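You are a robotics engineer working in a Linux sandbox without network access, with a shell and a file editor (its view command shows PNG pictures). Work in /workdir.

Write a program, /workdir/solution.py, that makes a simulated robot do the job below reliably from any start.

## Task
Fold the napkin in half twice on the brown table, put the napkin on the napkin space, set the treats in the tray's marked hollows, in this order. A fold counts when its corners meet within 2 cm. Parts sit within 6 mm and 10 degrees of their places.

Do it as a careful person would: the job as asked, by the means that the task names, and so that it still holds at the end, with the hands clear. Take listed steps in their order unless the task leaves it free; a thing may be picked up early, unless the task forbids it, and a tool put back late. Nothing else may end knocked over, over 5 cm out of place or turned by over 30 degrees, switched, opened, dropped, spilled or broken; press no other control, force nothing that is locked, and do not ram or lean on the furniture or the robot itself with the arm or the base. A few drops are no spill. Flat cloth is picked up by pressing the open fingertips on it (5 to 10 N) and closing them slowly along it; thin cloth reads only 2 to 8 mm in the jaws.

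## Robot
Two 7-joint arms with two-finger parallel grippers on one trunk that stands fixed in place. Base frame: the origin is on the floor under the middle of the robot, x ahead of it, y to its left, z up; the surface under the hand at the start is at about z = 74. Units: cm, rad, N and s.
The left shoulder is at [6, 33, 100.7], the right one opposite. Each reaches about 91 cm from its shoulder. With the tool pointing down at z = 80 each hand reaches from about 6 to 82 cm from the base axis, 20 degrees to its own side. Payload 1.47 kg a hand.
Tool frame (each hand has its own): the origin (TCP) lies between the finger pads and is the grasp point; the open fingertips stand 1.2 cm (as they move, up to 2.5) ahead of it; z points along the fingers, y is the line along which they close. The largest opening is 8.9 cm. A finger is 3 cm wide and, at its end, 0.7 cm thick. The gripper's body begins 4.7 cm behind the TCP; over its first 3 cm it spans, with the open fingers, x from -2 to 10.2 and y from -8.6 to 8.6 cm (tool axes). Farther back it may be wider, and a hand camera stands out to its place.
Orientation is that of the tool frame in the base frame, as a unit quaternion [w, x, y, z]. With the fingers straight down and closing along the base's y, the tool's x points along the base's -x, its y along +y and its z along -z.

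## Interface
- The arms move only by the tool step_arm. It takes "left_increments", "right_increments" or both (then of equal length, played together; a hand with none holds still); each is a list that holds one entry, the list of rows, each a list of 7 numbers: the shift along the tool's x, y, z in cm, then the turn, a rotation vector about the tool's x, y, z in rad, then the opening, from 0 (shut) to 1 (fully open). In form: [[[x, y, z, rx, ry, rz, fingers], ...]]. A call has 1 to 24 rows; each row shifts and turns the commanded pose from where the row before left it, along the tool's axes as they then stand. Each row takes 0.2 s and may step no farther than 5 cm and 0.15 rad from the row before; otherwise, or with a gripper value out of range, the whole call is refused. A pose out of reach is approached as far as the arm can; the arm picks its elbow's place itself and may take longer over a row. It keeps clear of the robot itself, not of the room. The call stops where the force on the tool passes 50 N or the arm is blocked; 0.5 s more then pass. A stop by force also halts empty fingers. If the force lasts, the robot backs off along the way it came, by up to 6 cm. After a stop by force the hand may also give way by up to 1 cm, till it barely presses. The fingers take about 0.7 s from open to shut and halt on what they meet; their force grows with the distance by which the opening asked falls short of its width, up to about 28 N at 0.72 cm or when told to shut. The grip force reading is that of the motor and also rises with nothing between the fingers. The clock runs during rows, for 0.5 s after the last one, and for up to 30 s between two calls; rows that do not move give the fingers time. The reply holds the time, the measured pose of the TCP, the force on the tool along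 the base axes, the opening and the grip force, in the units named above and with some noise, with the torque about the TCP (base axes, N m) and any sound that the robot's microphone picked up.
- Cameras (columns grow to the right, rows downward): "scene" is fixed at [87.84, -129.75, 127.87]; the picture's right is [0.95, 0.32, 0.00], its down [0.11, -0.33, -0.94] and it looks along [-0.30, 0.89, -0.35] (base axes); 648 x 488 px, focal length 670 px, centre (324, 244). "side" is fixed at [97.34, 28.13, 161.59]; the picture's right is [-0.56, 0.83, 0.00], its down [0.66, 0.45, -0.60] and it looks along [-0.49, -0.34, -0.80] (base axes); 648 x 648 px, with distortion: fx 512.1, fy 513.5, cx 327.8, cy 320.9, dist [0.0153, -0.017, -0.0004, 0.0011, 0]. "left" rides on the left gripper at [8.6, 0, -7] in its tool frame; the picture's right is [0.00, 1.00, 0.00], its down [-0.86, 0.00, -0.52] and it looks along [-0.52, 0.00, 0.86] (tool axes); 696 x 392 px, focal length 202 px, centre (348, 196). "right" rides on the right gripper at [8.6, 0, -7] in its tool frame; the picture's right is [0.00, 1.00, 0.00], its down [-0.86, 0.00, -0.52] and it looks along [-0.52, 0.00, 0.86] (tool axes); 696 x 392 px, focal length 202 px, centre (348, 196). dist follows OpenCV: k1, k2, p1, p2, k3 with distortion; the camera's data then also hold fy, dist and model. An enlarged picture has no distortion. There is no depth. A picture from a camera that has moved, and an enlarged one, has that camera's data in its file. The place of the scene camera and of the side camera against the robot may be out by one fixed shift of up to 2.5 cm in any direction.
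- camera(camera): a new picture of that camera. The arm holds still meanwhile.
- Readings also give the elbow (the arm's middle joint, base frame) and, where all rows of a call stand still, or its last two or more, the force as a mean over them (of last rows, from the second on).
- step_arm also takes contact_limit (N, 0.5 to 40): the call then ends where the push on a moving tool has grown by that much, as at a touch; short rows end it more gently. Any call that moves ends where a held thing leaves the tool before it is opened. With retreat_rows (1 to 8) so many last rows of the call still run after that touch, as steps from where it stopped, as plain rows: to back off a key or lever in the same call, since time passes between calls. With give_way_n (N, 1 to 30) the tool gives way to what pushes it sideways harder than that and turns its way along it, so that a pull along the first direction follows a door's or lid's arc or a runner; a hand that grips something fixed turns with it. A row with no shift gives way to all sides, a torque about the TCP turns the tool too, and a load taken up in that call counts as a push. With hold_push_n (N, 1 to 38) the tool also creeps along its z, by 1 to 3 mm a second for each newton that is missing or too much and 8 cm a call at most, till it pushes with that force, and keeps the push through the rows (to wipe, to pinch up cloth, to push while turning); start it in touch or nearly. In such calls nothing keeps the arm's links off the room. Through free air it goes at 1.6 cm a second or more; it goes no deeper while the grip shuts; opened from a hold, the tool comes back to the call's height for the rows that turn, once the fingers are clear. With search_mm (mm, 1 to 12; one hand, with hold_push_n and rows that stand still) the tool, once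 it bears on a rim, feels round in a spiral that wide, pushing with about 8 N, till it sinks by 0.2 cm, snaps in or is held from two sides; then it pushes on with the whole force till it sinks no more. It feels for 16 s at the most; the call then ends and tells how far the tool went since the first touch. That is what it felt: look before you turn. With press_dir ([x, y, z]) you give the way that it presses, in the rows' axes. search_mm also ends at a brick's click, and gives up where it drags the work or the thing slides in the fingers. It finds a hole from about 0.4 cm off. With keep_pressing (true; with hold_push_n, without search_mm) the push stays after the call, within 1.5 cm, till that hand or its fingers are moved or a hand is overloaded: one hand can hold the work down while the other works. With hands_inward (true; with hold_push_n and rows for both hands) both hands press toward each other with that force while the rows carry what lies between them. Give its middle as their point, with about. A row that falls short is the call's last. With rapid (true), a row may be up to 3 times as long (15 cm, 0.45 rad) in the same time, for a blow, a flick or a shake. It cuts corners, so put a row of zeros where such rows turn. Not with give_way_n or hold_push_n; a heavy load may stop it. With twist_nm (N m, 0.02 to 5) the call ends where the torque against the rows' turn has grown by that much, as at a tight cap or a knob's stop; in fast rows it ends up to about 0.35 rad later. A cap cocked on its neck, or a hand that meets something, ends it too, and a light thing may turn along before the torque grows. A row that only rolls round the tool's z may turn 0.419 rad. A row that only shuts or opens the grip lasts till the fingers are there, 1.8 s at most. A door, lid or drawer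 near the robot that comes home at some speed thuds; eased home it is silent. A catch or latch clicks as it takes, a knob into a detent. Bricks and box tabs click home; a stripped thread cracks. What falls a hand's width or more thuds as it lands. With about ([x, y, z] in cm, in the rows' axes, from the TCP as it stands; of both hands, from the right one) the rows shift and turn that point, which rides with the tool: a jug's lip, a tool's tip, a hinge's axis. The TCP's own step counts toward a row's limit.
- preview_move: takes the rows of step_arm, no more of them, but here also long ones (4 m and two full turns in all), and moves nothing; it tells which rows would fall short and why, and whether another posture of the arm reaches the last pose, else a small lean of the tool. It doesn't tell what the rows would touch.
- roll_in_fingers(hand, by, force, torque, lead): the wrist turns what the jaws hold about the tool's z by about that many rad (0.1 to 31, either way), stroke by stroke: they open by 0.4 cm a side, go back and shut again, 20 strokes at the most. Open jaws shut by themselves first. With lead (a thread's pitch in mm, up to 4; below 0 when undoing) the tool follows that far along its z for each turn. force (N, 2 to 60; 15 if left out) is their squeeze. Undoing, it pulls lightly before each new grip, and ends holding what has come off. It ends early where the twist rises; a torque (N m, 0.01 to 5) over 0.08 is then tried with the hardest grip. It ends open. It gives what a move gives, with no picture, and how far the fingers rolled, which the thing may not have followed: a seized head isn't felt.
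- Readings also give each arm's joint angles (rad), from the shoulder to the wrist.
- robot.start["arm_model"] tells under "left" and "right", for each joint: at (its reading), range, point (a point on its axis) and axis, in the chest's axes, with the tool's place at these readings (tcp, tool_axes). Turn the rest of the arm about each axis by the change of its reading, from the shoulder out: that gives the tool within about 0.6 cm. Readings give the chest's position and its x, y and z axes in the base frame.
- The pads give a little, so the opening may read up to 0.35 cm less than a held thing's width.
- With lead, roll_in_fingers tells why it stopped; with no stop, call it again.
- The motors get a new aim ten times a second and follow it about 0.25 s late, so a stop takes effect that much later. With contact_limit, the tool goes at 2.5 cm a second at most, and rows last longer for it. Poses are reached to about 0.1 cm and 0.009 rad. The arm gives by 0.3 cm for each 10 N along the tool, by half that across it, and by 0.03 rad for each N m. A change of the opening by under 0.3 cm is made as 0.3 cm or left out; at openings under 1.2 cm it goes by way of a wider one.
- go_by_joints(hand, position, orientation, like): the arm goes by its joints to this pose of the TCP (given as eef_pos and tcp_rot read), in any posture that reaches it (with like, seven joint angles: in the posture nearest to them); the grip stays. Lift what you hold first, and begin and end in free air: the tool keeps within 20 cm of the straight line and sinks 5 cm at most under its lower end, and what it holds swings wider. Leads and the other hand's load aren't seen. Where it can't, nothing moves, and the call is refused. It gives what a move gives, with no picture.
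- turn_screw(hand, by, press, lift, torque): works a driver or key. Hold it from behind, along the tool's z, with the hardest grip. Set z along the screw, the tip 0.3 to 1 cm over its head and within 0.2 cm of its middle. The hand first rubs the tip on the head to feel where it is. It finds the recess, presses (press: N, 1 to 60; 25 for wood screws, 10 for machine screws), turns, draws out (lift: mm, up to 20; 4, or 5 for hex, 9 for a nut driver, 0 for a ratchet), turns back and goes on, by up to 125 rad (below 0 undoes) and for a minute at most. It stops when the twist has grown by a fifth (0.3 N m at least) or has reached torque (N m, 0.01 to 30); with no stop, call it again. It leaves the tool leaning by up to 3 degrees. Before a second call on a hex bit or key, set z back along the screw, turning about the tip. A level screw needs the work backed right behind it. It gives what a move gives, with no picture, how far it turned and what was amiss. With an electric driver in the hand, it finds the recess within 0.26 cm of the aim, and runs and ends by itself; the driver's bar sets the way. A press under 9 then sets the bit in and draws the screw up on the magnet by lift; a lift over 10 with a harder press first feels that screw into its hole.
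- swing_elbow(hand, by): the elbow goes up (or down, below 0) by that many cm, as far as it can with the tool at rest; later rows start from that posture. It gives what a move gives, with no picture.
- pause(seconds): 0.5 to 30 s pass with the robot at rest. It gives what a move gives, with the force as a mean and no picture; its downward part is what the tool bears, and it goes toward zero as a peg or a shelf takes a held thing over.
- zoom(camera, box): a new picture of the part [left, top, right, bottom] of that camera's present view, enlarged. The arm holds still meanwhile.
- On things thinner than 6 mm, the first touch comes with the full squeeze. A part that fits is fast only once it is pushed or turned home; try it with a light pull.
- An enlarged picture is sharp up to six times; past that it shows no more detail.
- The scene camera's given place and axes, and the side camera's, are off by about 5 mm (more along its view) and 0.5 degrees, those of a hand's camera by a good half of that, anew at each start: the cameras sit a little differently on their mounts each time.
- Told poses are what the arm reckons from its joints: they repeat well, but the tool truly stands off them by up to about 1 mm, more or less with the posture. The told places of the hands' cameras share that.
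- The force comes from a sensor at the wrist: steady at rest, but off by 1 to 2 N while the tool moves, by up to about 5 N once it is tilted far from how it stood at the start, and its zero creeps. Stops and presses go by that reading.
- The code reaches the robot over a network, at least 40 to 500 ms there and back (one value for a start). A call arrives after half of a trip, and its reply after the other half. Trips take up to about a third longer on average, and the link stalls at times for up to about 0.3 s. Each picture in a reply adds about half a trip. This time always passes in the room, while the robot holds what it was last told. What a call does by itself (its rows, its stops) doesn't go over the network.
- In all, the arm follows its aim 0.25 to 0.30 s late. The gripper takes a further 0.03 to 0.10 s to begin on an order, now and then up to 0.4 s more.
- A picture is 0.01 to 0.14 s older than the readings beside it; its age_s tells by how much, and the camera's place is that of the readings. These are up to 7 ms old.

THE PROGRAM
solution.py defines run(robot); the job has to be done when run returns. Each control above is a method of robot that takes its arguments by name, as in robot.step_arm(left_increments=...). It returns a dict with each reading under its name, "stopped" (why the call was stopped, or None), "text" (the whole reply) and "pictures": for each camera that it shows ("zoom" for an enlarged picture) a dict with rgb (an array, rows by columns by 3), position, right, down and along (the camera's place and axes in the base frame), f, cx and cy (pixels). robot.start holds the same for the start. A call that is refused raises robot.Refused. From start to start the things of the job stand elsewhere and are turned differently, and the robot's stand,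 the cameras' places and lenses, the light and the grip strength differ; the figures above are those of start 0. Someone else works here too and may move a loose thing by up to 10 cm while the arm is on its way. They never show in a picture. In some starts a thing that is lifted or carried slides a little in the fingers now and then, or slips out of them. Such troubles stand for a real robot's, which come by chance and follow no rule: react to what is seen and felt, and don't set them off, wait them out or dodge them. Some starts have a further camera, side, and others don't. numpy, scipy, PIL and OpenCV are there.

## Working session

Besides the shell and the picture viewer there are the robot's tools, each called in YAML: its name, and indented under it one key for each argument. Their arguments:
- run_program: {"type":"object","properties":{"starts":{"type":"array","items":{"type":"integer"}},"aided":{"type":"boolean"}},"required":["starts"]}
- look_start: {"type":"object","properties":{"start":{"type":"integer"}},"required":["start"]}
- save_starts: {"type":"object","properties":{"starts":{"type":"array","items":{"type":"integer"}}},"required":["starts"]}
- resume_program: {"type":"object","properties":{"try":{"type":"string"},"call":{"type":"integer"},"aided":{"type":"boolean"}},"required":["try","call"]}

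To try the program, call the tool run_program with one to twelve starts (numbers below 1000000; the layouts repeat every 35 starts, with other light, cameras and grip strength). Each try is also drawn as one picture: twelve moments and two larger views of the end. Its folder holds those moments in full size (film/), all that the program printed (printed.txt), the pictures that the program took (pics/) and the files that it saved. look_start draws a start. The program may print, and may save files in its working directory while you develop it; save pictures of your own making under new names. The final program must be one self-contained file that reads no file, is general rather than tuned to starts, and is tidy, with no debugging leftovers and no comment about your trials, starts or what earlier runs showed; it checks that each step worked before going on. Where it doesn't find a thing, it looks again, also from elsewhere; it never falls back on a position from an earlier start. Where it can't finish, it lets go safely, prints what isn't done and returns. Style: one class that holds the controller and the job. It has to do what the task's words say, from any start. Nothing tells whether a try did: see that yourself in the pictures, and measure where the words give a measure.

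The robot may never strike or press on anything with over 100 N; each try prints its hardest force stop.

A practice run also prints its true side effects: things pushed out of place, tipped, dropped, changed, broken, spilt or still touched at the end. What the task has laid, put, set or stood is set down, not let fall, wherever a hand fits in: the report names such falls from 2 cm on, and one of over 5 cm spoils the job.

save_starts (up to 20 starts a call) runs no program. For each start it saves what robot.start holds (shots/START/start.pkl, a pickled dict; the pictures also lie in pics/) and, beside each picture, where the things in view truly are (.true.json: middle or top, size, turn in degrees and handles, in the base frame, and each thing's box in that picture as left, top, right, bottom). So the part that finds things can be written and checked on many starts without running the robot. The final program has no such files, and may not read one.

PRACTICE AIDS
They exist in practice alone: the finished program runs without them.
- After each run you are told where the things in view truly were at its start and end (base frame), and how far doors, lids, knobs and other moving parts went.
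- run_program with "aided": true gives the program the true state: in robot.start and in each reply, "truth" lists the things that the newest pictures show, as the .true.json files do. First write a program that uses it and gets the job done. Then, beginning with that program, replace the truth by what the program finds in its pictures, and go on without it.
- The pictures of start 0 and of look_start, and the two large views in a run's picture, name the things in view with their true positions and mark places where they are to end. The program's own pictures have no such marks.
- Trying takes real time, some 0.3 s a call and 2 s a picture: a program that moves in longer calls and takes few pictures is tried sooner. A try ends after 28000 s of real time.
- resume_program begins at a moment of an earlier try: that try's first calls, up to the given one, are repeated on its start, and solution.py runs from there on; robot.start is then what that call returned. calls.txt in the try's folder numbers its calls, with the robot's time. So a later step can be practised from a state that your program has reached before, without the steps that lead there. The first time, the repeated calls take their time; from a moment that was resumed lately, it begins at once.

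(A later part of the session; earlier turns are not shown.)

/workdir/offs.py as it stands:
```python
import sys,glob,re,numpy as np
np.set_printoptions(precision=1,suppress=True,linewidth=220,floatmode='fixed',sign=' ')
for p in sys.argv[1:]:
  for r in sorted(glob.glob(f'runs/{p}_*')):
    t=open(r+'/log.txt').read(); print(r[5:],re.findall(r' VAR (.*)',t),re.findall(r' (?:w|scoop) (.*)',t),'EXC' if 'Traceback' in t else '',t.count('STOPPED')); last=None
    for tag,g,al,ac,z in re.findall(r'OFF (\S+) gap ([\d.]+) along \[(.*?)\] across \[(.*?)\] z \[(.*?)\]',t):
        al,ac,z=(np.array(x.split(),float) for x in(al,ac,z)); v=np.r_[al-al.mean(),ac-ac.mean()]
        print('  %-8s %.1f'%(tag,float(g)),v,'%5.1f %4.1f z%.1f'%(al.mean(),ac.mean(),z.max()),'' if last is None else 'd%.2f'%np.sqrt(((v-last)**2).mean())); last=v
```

run_program:
  starts: [2310,2314,2317,2354,2358,2362,2380,2384,2387,2389,2393,2397]
  aided: true

```text
start 2310: the program ran to its end; ended at 118 s after 49 calls; force stops 0; side effects: none; picture: runs/064_start2310/film.png
truly, at the start (base frame, cm): napkin middle [50.6, 17.4, 74.2], its own corners [[34.8, 33.2, 74.0], [34.2, 2.1, 74.0], [66.2, 1.1, 74.1], [66.8, 33.1, 74.0]], 100% lying open; brown table top [66.0, -5.0, 74.0], turned -90.0 degrees; napkin space top [47.1, -22.0, 74.8], turned -94.0 degrees; wooden treat tray middle [46.5, -31.1, 74.9], turned -94.0 degrees; small milk bottle middle [65.7, -58.3, 79.2], turned 145.0 degrees; mince pie middle [78.3, -30.0, 75.4], turned -69.0 degrees; small orange middle [68.8, -30.3, 76.2], turned 134.0 degrees; small apple middle [78.0, -13.7, 76.4], turned -91.0 degrees; carrot middle [64.8, -11.9, 75.1], turned 25.0 degrees
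truly, at the end (base frame, cm): napkin middle [47.3, -21.1, 75.1], its own corners [[55.8, -14.6, 74.8], [55.1, -14.8, 74.8], [54.9, -15.3, 74.8], [55.8, -15.1, 74.9]], 23% lying open; brown table top [66.0, -5.0, 74.0], turned -90.0 degrees; napkin space top [47.1, -22.0, 74.8], turned -94.0 degrees; wooden treat tray middle [46.5, -31.1, 74.9], turned -94.0 degrees; small milk bottle middle [65.7, -58.3, 79.2], turned 145.0 degrees; mince pie middle [78.3, -30.0, 75.4], turned -69.0 degrees; small orange middle [68.8, -30.3, 76.2], turned 134.0 degrees; small apple middle [78.0, -13.7, 76.4], turned -91.0 degrees; carrot middle [64.8, -11.9, 75.1], turned 25.0 degrees

start 2314: the program ran to its end; ended at 148 s after 49 calls; force stops 0; side effects: none; picture: runs/064_start2314/film.png
truly, at the start (base frame, cm): napkin middle [47.6, 19.6, 74.2], its own corners [[37.4, 39.5, 74.0], [27.4, 10.0, 74.0], [57.5, -0.6, 74.1], [67.8, 29.7, 74.0]], 100% lying open; brown table top [61.0, -5.0, 74.0], turned -90.0 degrees; napkin space top [41.6, -18.1, 74.8], turned -90.0 degrees; wooden treat tray middle [41.6, -27.2, 74.9], turned -90.0 degrees; small milk bottle middle [67.2, -25.6, 79.2], turned 177.0 degrees; mince pie middle [73.5, -44.6, 75.4], turned 123.0 degrees; small orange middle [60.3, -48.5, 76.2], turned 57.0 degrees; small apple middle [58.7, -37.7, 76.4], turned -168.0 degrees; carrot middle [69.2, -11.1, 75.1], turned 17.0 degrees; blue greeting card middle [87.0, 7.0, 79.3], turned -81.0 degrees; white greeting card middle [87.0, -51.0, 79.3], turned -106.0 degrees
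truly, at the end (base frame, cm): napkin middle [41.7, -16.9, 75.1], its own corners [[48.6, -9.7, 74.9], [49.3, -9.7, 74.8], [49.4, -10.9, 75.0], [48.3, -9.7, 75.0]], 22% lying open; brown table top [61.0, -5.0, 74.0], turned -90.0 degrees; napkin space top [41.6, -18.1, 74.8], turned -90.0 degrees; wooden treat tray middle [41.6, -27.2, 74.9], turned -90.0 degrees; small milk bottle middle [67.2, -25.6, 79.2], turned 177.0 degrees; mince pie middle [73.5, -44.6, 75.4], turned 123.0 degrees; small orange middle [60.3, -48.5, 76.2], turned 57.0 degrees; small apple middle [58.7, -37.7, 76.4], turned -168.0 degrees; carrot middle [69.2, -11.1, 75.1], turned 17.0 degrees

start 2317: the program ran to its end; ended at 116 s after 49 calls; force stops 0; side effects: none; picture: runs/064_start2317/film.png
truly, at the start (base frame, cm): napkin middle [56.4, 20.9, 74.2], its own corners [[35.8, 29.6, 74.0], [47.0, 0.6, 74.0], [77.0, 11.8, 74.1], [65.4, 41.6, 74.0]], 100% lying open; brown table top [66.0, -5.0, 74.0], turned -90.0 degrees; napkin space top [44.4, -21.4, 74.8], turned -87.0 degrees; wooden treat tray middle [44.8, -30.5, 74.9], turned -87.0 degrees; small milk bottle middle [65.6, -55.0, 79.2], turned 137.0 degrees; mince pie middle [64.4, -28.0, 75.4], turned -146.0 degrees; small orange middle [66.1, -45.3, 76.2], turned 88.0 degrees; small apple middle [81.1, -13.1, 76.4], turned 45.0 degrees; carrot middle [69.7, -16.3, 75.1], turned -17.0 degrees
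truly, at the end (base frame, cm): napkin middle [44.7, -20.5, 75.1], its own corners [[52.1, -13.4, 74.9], [52.2, -13.3, 74.9], [52.1, -13.6, 74.8], [52.1, -13.6, 75.4]], 23% lying open; brown table top [66.0, -5.0, 74.0], turned -90.0 degrees; napkin space top [44.4, -21.4, 74.8], turned -87.0 degrees; wooden treat tray middle [44.8, -30.5, 74.9], turned -87.0 degrees; small milk bottle middle [65.6, -55.0, 79.2], turned 137.0 degrees; mince pie middle [64.4, -28.0, 75.4], turned -146.0 degrees; small orange middle [66.1, -45.3, 76.2], turned 88.0 degrees; small apple middle [81.1, -13.1, 76.4], turned 45.0 degrees; carrot middle [69.7, -16.3, 75.1], turned -17.0 degrees

start 2354: the program ran to its end; ended at 115 s after 48 calls; force stops 0; side effects: none; picture: runs/064_start2354/film.png
truly, at the start (base frame, cm): napkin middle [44.9, 19.4, 74.2], its own corners [[28.7, 34.8, 74.0], [29.0, 3.7, 74.0], [60.9, 3.6, 74.1], [60.6, 35.5, 74.0]], 100% lying open; brown table top [61.0, -5.0, 74.0], turned -90.0 degrees; napkin space top [40.6, -24.9, 74.8], turned -90.0 degrees; wooden treat tray middle [40.6, -34.0, 74.9], turned -90.0 degrees; small milk bottle middle [58.3, -16.3, 79.2], turned -78.0 degrees; mince pie middle [67.8, -21.0, 75.4], turned -178.0 degrees; small orange middle [61.1, -39.9, 76.2], turned 114.0 degrees; small apple middle [58.9, -31.1, 76.4], turned -89.0 degrees; carrot middle [68.6, -6.7, 75.1], turned 22.0 degrees
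truly, at the end (base frame, cm): napkin middle [40.9, -24.4, 75.2], its own corners [[49.8, -18.0, 74.8], [47.6, -17.2, 74.8], [47.4, -18.0, 74.8], [48.2, -18.0, 74.9]], 22% lying open; brown table top [61.0, -5.0, 74.0], turned -90.0 degrees; napkin space top [40.6, -24.9, 74.8], turned -90.0 degrees; wooden treat tray middle [40.6, -34.0, 74.9], turned -90.0 degrees; small milk bottle middle [58.3, -16.3, 79.2], turned -78.0 degrees; mince pie middle [67.8, -21.0, 75.4], turned -178.0 degrees; small orange middle [61.1, -39.9, 76.2], turned 114.0 degrees; small apple middle [58.9, -31.1, 76.4], turned -89.0 degrees; carrot middle [68.6, -6.7, 75.1], turned 22.0 degrees

start 2358: the program ran to its end; ended at 135 s after 49 calls; force stops 0; side effects: none; picture: runs/064_start2358/film.png
truly, at the start (base frame, cm): napkin middle [45.9, 22.8, 74.2], its own corners [[30.1, 38.6, 74.0], [29.5, 7.5, 74.0], [61.5, 6.5, 74.1], [62.1, 38.5, 74.0]], 100% lying open; brown table top [61.0, 0.0, 74.0], turned -90.0 degrees; napkin space top [40.8, -21.6, 74.8], turned -90.0 degrees; wooden treat tray middle [40.9, -30.7, 74.9], turned -90.0 degrees; small milk bottle middle [57.3, -31.9, 79.2], turned -167.0 degrees; mince pie middle [74.8, -19.9, 75.4], turned 97.0 degrees; small orange middle [61.0, -40.3, 76.2], turned 40.0 degrees; small apple middle [59.8, -19.2, 76.4], turned -102.0 degrees; carrot middle [59.8, -5.9, 75.1], turned -30.0 degrees; blue greeting card middle [87.0, 12.0, 79.3], turned -81.0 degrees
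truly, at the end (base frame, cm): napkin middle [41.1, -20.9, 75.2], its own corners [[48.6, -13.6, 74.9], [47.8, -13.5, 74.9], [47.7, -13.7, 74.8], [48.6, -13.8, 75.0]], 22% lying open; brown table top [61.0, 0.0, 74.0], turned -90.0 degrees; napkin space top [40.8, -21.6, 74.8], turned -90.0 degrees; wooden treat tray middle [40.9, -30.7, 74.9], turned -90.0 degrees; small milk bottle middle [57.3, -31.9, 79.2], turned -167.0 degrees; mince pie middle [74.8, -19.9, 75.4], turned 97.0 degrees; small orange middle [61.0, -40.3, 76.2], turned 40.0 degrees; small apple middle [59.8, -19.2, 76.4], turned -102.0 degrees; carrot middle [59.8, -5.9, 75.1], turned -30.0 degrees

start 2362: the program ran to its end; ended at 132 s after 48 calls; force stops 0; side effects: none; picture: runs/064_start2362/film.png
truly, at the start (base frame, cm): napkin middle [51.4, 19.6, 74.2], its own corners [[35.4, 35.3, 74.0], [35.2, 4.2, 74.0], [67.2, 3.5, 74.1], [67.4, 35.5, 74.0]], 100% lying open; brown table top [61.0, -5.0, 74.0], turned -90.0 degrees; napkin space top [44.2, -21.9, 74.8], turned -89.0 degrees; wooden treat tray middle [44.4, -31.1, 74.9], turned -89.0 degrees; small milk bottle middle [69.4, -26.7, 79.2], turned -13.0 degrees; mince pie middle [74.9, -14.7, 75.4], turned 24.0 degrees; small orange middle [72.7, -51.7, 76.2], turned -154.0 degrees; small apple middle [76.5, -5.8, 76.4], turned 55.0 degrees; carrot middle [62.2, -12.5, 75.1], turned 17.0 degrees
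truly, at the end (base frame, cm): napkin middle [44.2, -21.3, 75.2], its own corners [[51.5, -13.9, 74.8], [51.3, -14.4, 74.9], [51.0, -15.0, 74.8], [51.4, -13.9, 74.9]], 22% lying open; brown table top [61.0, -5.0, 74.0], turned -90.0 degrees; napkin space top [44.2, -21.9, 74.8], turned -89.0 degrees; wooden treat tray middle [44.4, -31.1, 74.9], turned -89.0 degrees; small milk bottle middle [69.4, -26.7, 79.2], turned -13.0 degrees; mince pie middle [74.9, -14.7, 75.4], turned 24.0 degrees; small orange middle [72.7, -51.7, 76.2], turned -154.0 degrees; small apple middle [76.5, -5.8, 76.4], turned 55.0 degrees; carrot middle [62.2, -12.5, 75.1], turned 17.0 degrees

start 2380: the program ran to its end; ended at 118 s after 42 calls; force stops 0; side effects: none; picture: runs/064_start2380/film.png
truly, at the start (base frame, cm): napkin middle [50.6, 17.4, 74.2], its own corners [[34.8, 33.2, 74.0], [34.2, 2.1, 74.0], [66.2, 1.1, 74.1], [66.8, 33.1, 74.0]], 100% lying open; brown table top [66.0, -5.0, 74.0], turned -90.0 degrees; napkin space top [47.1, -22.0, 74.8], turned -94.0 degrees; wooden treat tray middle [46.5, -31.1, 74.9], turned -94.0 degrees; small milk bottle middle [65.7, -58.3, 79.2], turned 145.0 degrees; mince pie middle [78.3, -30.0, 75.4], turned -69.0 degrees; small orange middle [68.8, -30.3, 76.2], turned 134.0 degrees; small apple middle [78.0, -13.7, 76.4], turned -91.0 degrees; carrot middle [64.8, -11.9, 75.1], turned 25.0 degrees
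truly, at the end (base frame, cm): napkin middle [50.2, 10.7, 74.5], its own corners [[57.9, 17.4, 74.0], [58.6, 16.7, 74.1], [58.5, 17.1, 74.0], [57.7, 17.1, 74.7]], 22% lying open; brown table top [66.0, -5.0, 74.0], turned -90.0 degrees; napkin space top [47.1, -22.0, 74.8], turned -94.0 degrees; wooden treat tray middle [46.5, -31.1, 74.9], turned -94.0 degrees; small milk bottle middle [65.7, -58.3, 79.2], turned 145.0 degrees; mince pie middle [78.3, -30.0, 75.4], turned -69.0 degrees; small orange middle [68.8, -30.3, 76.2], turned 134.0 degrees; small apple middle [78.0, -13.7, 76.4], turned -91.0 degrees; carrot middle [64.8, -11.9, 75.1], turned 25.0 degrees; blue greeting card middle [92.0, 7.0, 79.3], turned -81.0 degrees
EXC Failed('no scoop')

start 2384: the program ran to its end; ended at 133 s after 43 calls; force stops 0; side effects: none; picture: runs/064_start2384/film.png
truly, at the start (base frame, cm): napkin middle [47.6, 19.6, 74.2], its own corners [[37.3, 39.5, 74.0], [27.4, 10.0, 74.0], [57.5, -0.6, 74.1], [67.8, 29.7, 74.0]], 100% lying open; brown table top [61.0, -5.0, 74.0], turned -90.0 degrees; napkin space top [41.6, -18.1, 74.8], turned -90.0 degrees; wooden treat tray middle [41.6, -27.2, 74.9], turned -90.0 degrees; small milk bottle middle [67.2, -25.6, 79.2], turned 177.0 degrees; mince pie middle [73.5, -44.5, 75.4], turned 123.0 degrees; small orange middle [60.3, -48.5, 76.2], turned 57.0 degrees; small apple middle [58.7, -37.7, 76.4], turned -168.0 degrees; carrot middle [69.2, -11.0, 75.1], turned 17.0 degrees
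truly, at the end (base frame, cm): napkin middle [41.4, -17.7, 75.3], its own corners [[48.3, -10.3, 74.8], [49.1, -11.0, 74.9], [48.2, -10.8, 74.8], [48.8, -11.1, 75.0]], 22% lying open; brown table top [61.0, -5.0, 74.0], turned -90.0 degrees; napkin space top [41.6, -18.1, 74.8], turned -90.0 degrees; wooden treat tray middle [41.6, -27.2, 74.9], turned -90.0 degrees; small milk bottle middle [67.2, -25.6, 79.2], turned 177.0 degrees; mince pie middle [73.5, -44.5, 75.4], turned 123.0 degrees; small orange middle [60.3, -48.5, 76.2], turned 57.0 degrees; small apple middle [58.7, -37.7, 76.4], turned -168.0 degrees; carrot middle [69.2, -11.0, 75.1], turned 17.0 degrees

start 2387: the program ran to its end; ended at 105 s after 43 calls; force stops 0; side effects: none; picture: runs/064_start2387/film.png
truly, at the start (base frame, cm): napkin middle [56.4, 20.9, 74.2], its own corners [[35.8, 29.6, 74.0], [47.0, 0.6, 74.0], [77.0, 11.8, 74.1], [65.4, 41.6, 74.0]], 100% lying open; brown table top [66.0, -5.0, 74.0], turned -90.0 degrees; napkin space top [44.4, -21.4, 74.8], turned -87.0 degrees; wooden treat tray middle [44.8, -30.5, 74.9], turned -87.0 degrees; small milk bottle middle [65.6, -55.0, 79.2], turned 137.0 degrees; mince pie middle [64.4, -28.0, 75.4], turned -146.0 degrees; small orange middle [66.1, -45.3, 76.2], turned 88.0 degrees; small apple middle [81.1, -13.1, 76.4], turned 45.0 degrees; carrot middle [69.7, -16.3, 75.1], turned -17.0 degrees
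truly, at the end (base frame, cm): napkin middle [43.9, -21.0, 75.1], its own corners [[51.1, -12.9, 74.8], [51.1, -14.5, 74.9], [51.4, -14.4, 74.8], [51.1, -13.5, 74.9]], 24% lying open; brown table top [66.0, -5.0, 74.0], turned -90.0 degrees; napkin space top [44.4, -21.4, 74.8], turned -87.0 degrees; wooden treat tray middle [44.8, -30.5, 74.9], turned -87.0 degrees; small milk bottle middle [65.6, -55.0, 79.2], turned 137.0 degrees; mince pie middle [64.4, -28.0, 75.4], turned -146.0 degrees; small orange middle [66.1, -45.3, 76.2], turned 88.0 degrees; small apple middle [81.1, -13.1, 76.4], turned 45.0 degrees; carrot middle [69.7, -16.3, 75.1], turned -17.0 degrees

start 2389: the program ran to its end; ended at 124 s after 43 calls; force stops 0; side effects: none; picture: runs/064_start2389/film.png
truly, at the start (base frame, cm): napkin middle [44.9, 19.4, 74.2], its own corners [[28.7, 34.8, 74.0], [29.0, 3.7, 74.0], [60.9, 3.6, 74.1], [60.6, 35.5, 74.0]], 100% lying open; brown table top [61.0, -5.0, 74.0], turned -90.0 degrees; napkin space top [40.6, -24.9, 74.8], turned -90.0 degrees; wooden treat tray middle [40.6, -34.0, 74.9], turned -90.0 degrees; small milk bottle middle [58.3, -16.3, 79.2], turned -78.0 degrees; mince pie middle [67.8, -21.0, 75.4], turned -178.0 degrees; small orange middle [61.1, -39.9, 76.2], turned 114.0 degrees; small apple middle [58.9, -31.1, 76.4], turned -89.0 degrees; carrot middle [68.6, -6.7, 75.1], turned 22.0 degrees
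truly, at the end (base frame, cm): napkin middle [40.5, -24.0, 75.4], its own corners [[48.7, -17.3, 74.9], [48.3, -17.8, 74.8], [47.3, -18.2, 74.8], [48.2, -17.7, 74.9]], 22% lying open; brown table top [61.0, -5.0, 74.0], turned -90.0 degrees; napkin space top [40.6, -24.9, 74.8], turned -90.0 degrees; wooden treat tray middle [40.6, -34.0, 74.9], turned -90.0 degrees; small milk bottle middle [58.3, -16.3, 79.2], turned -78.0 degrees; mince pie middle [67.8, -21.0, 75.4], turned -178.0 degrees; small orange middle [61.1, -39.9, 76.2], turned 114.0 degrees; small apple middle [58.9, -31.1, 76.4], turned -89.0 degrees; carrot middle [68.6, -6.7, 75.1], turned 22.0 degrees

start 2393: the program ran to its end; ended at 117 s after 44 calls; force stops 0; side effects: none; picture: runs/064_start2393/film.png
truly, at the start (base frame, cm): napkin middle [45.9, 22.8, 74.2], its own corners [[30.1, 38.6, 74.0], [29.5, 7.5, 74.0], [61.5, 6.5, 74.1], [62.1, 38.5, 74.0]], 100% lying open; brown table top [61.0, 0.0, 74.0], turned -90.0 degrees; napkin space top [40.8, -21.6, 74.8], turned -90.0 degrees; wooden treat tray middle [40.9, -30.7, 74.9], turned -90.0 degrees; small milk bottle middle [57.3, -31.9, 79.2], turned -167.0 degrees; mince pie middle [74.8, -19.9, 75.4], turned 97.0 degrees; small orange middle [61.0, -40.3, 76.2], turned 40.0 degrees; small apple middle [59.8, -19.2, 76.4], turned -102.0 degrees; carrot middle [59.8, -5.9, 75.1], turned -30.0 degrees
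truly, at the end (base frame, cm): napkin middle [40.7, -21.0, 75.2], its own corners [[48.0, -13.6, 74.9], [48.6, -14.9, 74.8], [48.4, -14.4, 74.8], [47.9, -14.0, 75.0]], 22% lying open; brown table top [61.0, 0.0, 74.0], turned -90.0 degrees; napkin space top [40.8, -21.6, 74.8], turned -90.0 degrees; wooden treat tray middle [40.9, -30.7, 74.9], turned -90.0 degrees; small milk bottle middle [57.3, -31.9, 79.2], turned -167.0 degrees; mince pie middle [74.8, -19.9, 75.4], turned 97.0 degrees; small orange middle [61.0, -40.3, 76.2], turned 40.0 degrees; small apple middle [59.8, -19.2, 76.4], turned -102.0 degrees; carrot middle [59.8, -5.9, 75.1], turned -30.0 degrees

start 2397: the program ran to its end; ended at 113 s after 43 calls; force stops 0; side effects: none; picture: runs/064_start2397/film.png
truly, at the start (base frame, cm): napkin middle [51.4, 19.6, 74.2], its own corners [[35.4, 35.3, 74.0], [35.2, 4.2, 74.0], [67.2, 3.5, 74.1], [67.4, 35.5, 74.0]], 100% lying open; brown table top [61.0, -5.0, 74.0], turned -90.0 degrees; napkin space top [44.2, -21.9, 74.8], turned -89.0 degrees; wooden treat tray middle [44.4, -31.1, 74.9], turned -89.0 degrees; small milk bottle middle [69.4, -26.7, 79.2], turned -13.0 degrees; mince pie middle [74.9, -14.7, 75.4], turned 24.0 degrees; small orange middle [72.7, -51.7, 76.2], turned -154.0 degrees; small apple middle [76.5, -5.8, 76.4], turned 55.0 degrees; carrot middle [62.2, -12.5, 75.1], turned 17.0 degrees
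truly, at the end (base frame, cm): napkin middle [44.2, -21.4, 75.1], its own corners [[52.8, -15.5, 74.8], [52.7, -16.1, 74.9], [52.3, -15.7, 74.8], [52.3, -15.5, 74.9]], 22% lying open; brown table top [61.0, -5.0, 74.0], turned -90.0 degrees; napkin space top [44.2, -21.9, 74.8], turned -89.0 degrees; wooden treat tray middle [44.4, -31.1, 74.9], turned -89.0 degrees; small milk bottle middle [69.4, -26.7, 79.2], turned -13.0 degrees; mince pie middle [74.9, -14.7, 75.4], turned 24.0 degrees; small orange middle [72.7, -51.7, 76.2], turned -154.0 degrees; small apple middle [76.5, -5.8, 76.4], turned 55.0 degrees; carrot middle [62.2, -12.5, 75.1], turned 17.0 degrees
```

```bash
cd /workdir && python offs.py 064
```

```text
064_start2310 ['X 2.50'] ['(0.20 0.00 1.80) [-0.03  0.04 -0.28]', '0.29', '[-0.9  0.1] 76.20']  0
  free     0.8 [-0.2 -0.2  0.4 -0.1  0.2 -0.4  0.1  0.2] -12.9  8.0 z0.4 
  slid     0.9 [-0.2 -0.2  0.6 -0.1  0.1 -0.5  0.1  0.3] -12.8  8.1 z0.5 d0.08
  tray     1.1 [-0.4 -0.1  0.4  0.1  0.3 -0.4 -0.5  0.5] -12.4  7.9 z0.9 d0.25
064_start2314 ['X 2.50'] ['(1.40 -0.30 2.90) [-0.02  0.01 -0.33]', '0.20', '[-1.1  0.1] 76.30']  0
  free     1.4 [-0.1 -0.2  0.3 -0.1 -0.2  0.3  0.6 -0.7] -13.2  7.7 z0.2 
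  slid     3.8 [-0.6 -0.6  1.7 -0.6 -0.6  0.1  1.7 -1.1] -12.7  8.0 z1.5 d0.72
  tray     1.6 [-0.3 -0.3  0.9 -0.3 -0.3  0.4  0.5 -0.6] -12.9  7.4 z1.0 d0.59
064_start2317 ['X 2.50'] ['(1.10 0.10 3.10) [-0.09  0.02 -0.35]', '0.22', '[-0.8  0.4] 76.50']  0
  free     0.8 [-0.1 -0.3  0.2  0.2 -0.1 -0.0  0.2 -0.0] -13.0  8.0 z0.6 
  slid     0.9 [-0.1 -0.3  0.1  0.3 -0.3 -0.1  0.2  0.1] -12.9  8.0 z0.7 d0.09
  tray     0.6 [-0.1 -0.2  0.1  0.1 -0.0  0.1 -0.0 -0.0] -12.2  8.3 z1.4 d0.16
064_start2354 ['X 5'] ['(1.20 -0.10 4.40) [ 0.09  0.06 -0.36]', '0.24', '[-0.5  0.3] 77.60']  0
  free     3.0 [ 0.0 -0.5  0.2  0.2  1.5 -0.7 -1.5  0.6] -13.2  7.4 z0.1 
  slid     2.2 [ 0.0 -0.6  0.4  0.1  1.4 -0.7 -0.8  0.2] -13.1  7.9 z0.1 d0.30
  tray     2.4 [ 0.2 -0.6  0.2  0.2  1.6 -0.6 -0.8 -0.0] -11.9  7.7 z0.9 d0.15
064_start2358 ['X 5'] ['(1.00 0.10 4.90) [ 0.13  0.06 -0.4 ]', '0.23', '[-0.6  0.2] 76.60']  0
  free     0.9 [-0.1 -0.3  0.1  0.3  0.2 -0.4 -0.1  0.2] -13.4  7.6 z0.2 
  slid     1.1 [-0.2 -0.4  0.2  0.3  0.1 -0.5  0.0  0.3] -13.4  7.9 z0.2 d0.09
  tray     0.9 [-0.1 -0.1  0.1  0.2  0.4 -0.4 -0.5  0.4] -12.7  7.4 z1.0 d0.24
064_start2362 ['X 5'] ['(1.20 -0.10 4.20) [ 0.13  0.09 -0.35]', '0.33', '[-0.7 -0. ] 76.90']  0
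  free     0.9 [-0.2  0.3  0.3 -0.4  0.2  0.3 -0.4 -0.1] -13.2  7.6 z0.1 
  slid     2.1 [-0.6 -0.0  1.3 -0.6 -0.2  0.2  0.3 -0.3] -12.9  8.2 z0.1 d0.51
  tray     1.2 [-0.4  0.1  0.7 -0.4  0.2 -0.0 -0.3  0.1] -12.3  7.3 z0.9 d0.39
064_start2380 ['Y 0'] ['0.17', '| '] EXC 0
  free     1.3 [-0.4  0.5  0.2 -0.1 -0.2  0.4  0.4 -0.5] -12.6  8.1 z0.6 
064_start2384 ['Y 0'] ['0.26', '[-0.3 -0.2] 76.60']  0
  free     1.5 [-0.6  0.2  0.6 -0.1 -0.7  0.6  0.3 -0.2] -12.5  8.2 z0.4 
  tray     1.1 [-0.5  0.2  0.0  0.2 -0.3  0.5 -0.4  0.2] -12.0  7.1 z1.0 d0.41
064_start2387 ['Y 0'] ['0.24', '[-0.4 -0.4] 76.50']  0
  free     1.7 [-0.9  0.6  0.8 -0.3 -0.1 -0.1  0.2  0.0] -12.2  8.8 z0.1 
  tray     1.6 [-0.9  0.7  0.6 -0.3 -0.0 -0.1  0.2 -0.0] -12.0  7.3 z0.9 d0.08
064_start2389 ['Y 0'] ['0.23', '[-0.9 -0.1] 77.10']  0
  free     3.6 [-1.3 -0.1  2.2 -0.9 -0.1 -0.1  0.8 -0.6] -11.4  8.9 z0.1 
  tray     1.7 [-0.5  0.0  0.4 -0.1  0.6  0.2 -0.8  0.1] -11.9  7.6 z0.9 d1.01
064_start2393 ['Y 0'] ['0.20', '[-0.5 -0.2] 76.60']  0
  free     2.2 [-0.9  0.5  0.8 -0.5 -0.6  0.4  0.7 -0.5] -12.6  8.2 z0.7 
  tray     1.4 [-0.7  0.8  0.2 -0.2 -0.2  0.4  0.2 -0.3] -12.2  7.4 z1.0 d0.36
064_start2397 ['Y 0'] ['0.24', '[-0.6 -0. ] 76.40']  0
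  free     1.7 [-0.4  0.2  0.8 -0.4 -0.0 -0.0  0.6 -0.5] -11.7  9.1 z0.3 
  tray     0.7 [-0.2  0.4  0.0 -0.2  0.2  0.1 -0.2 -0.2] -10.9  8.6 z0.9 d0.46
```

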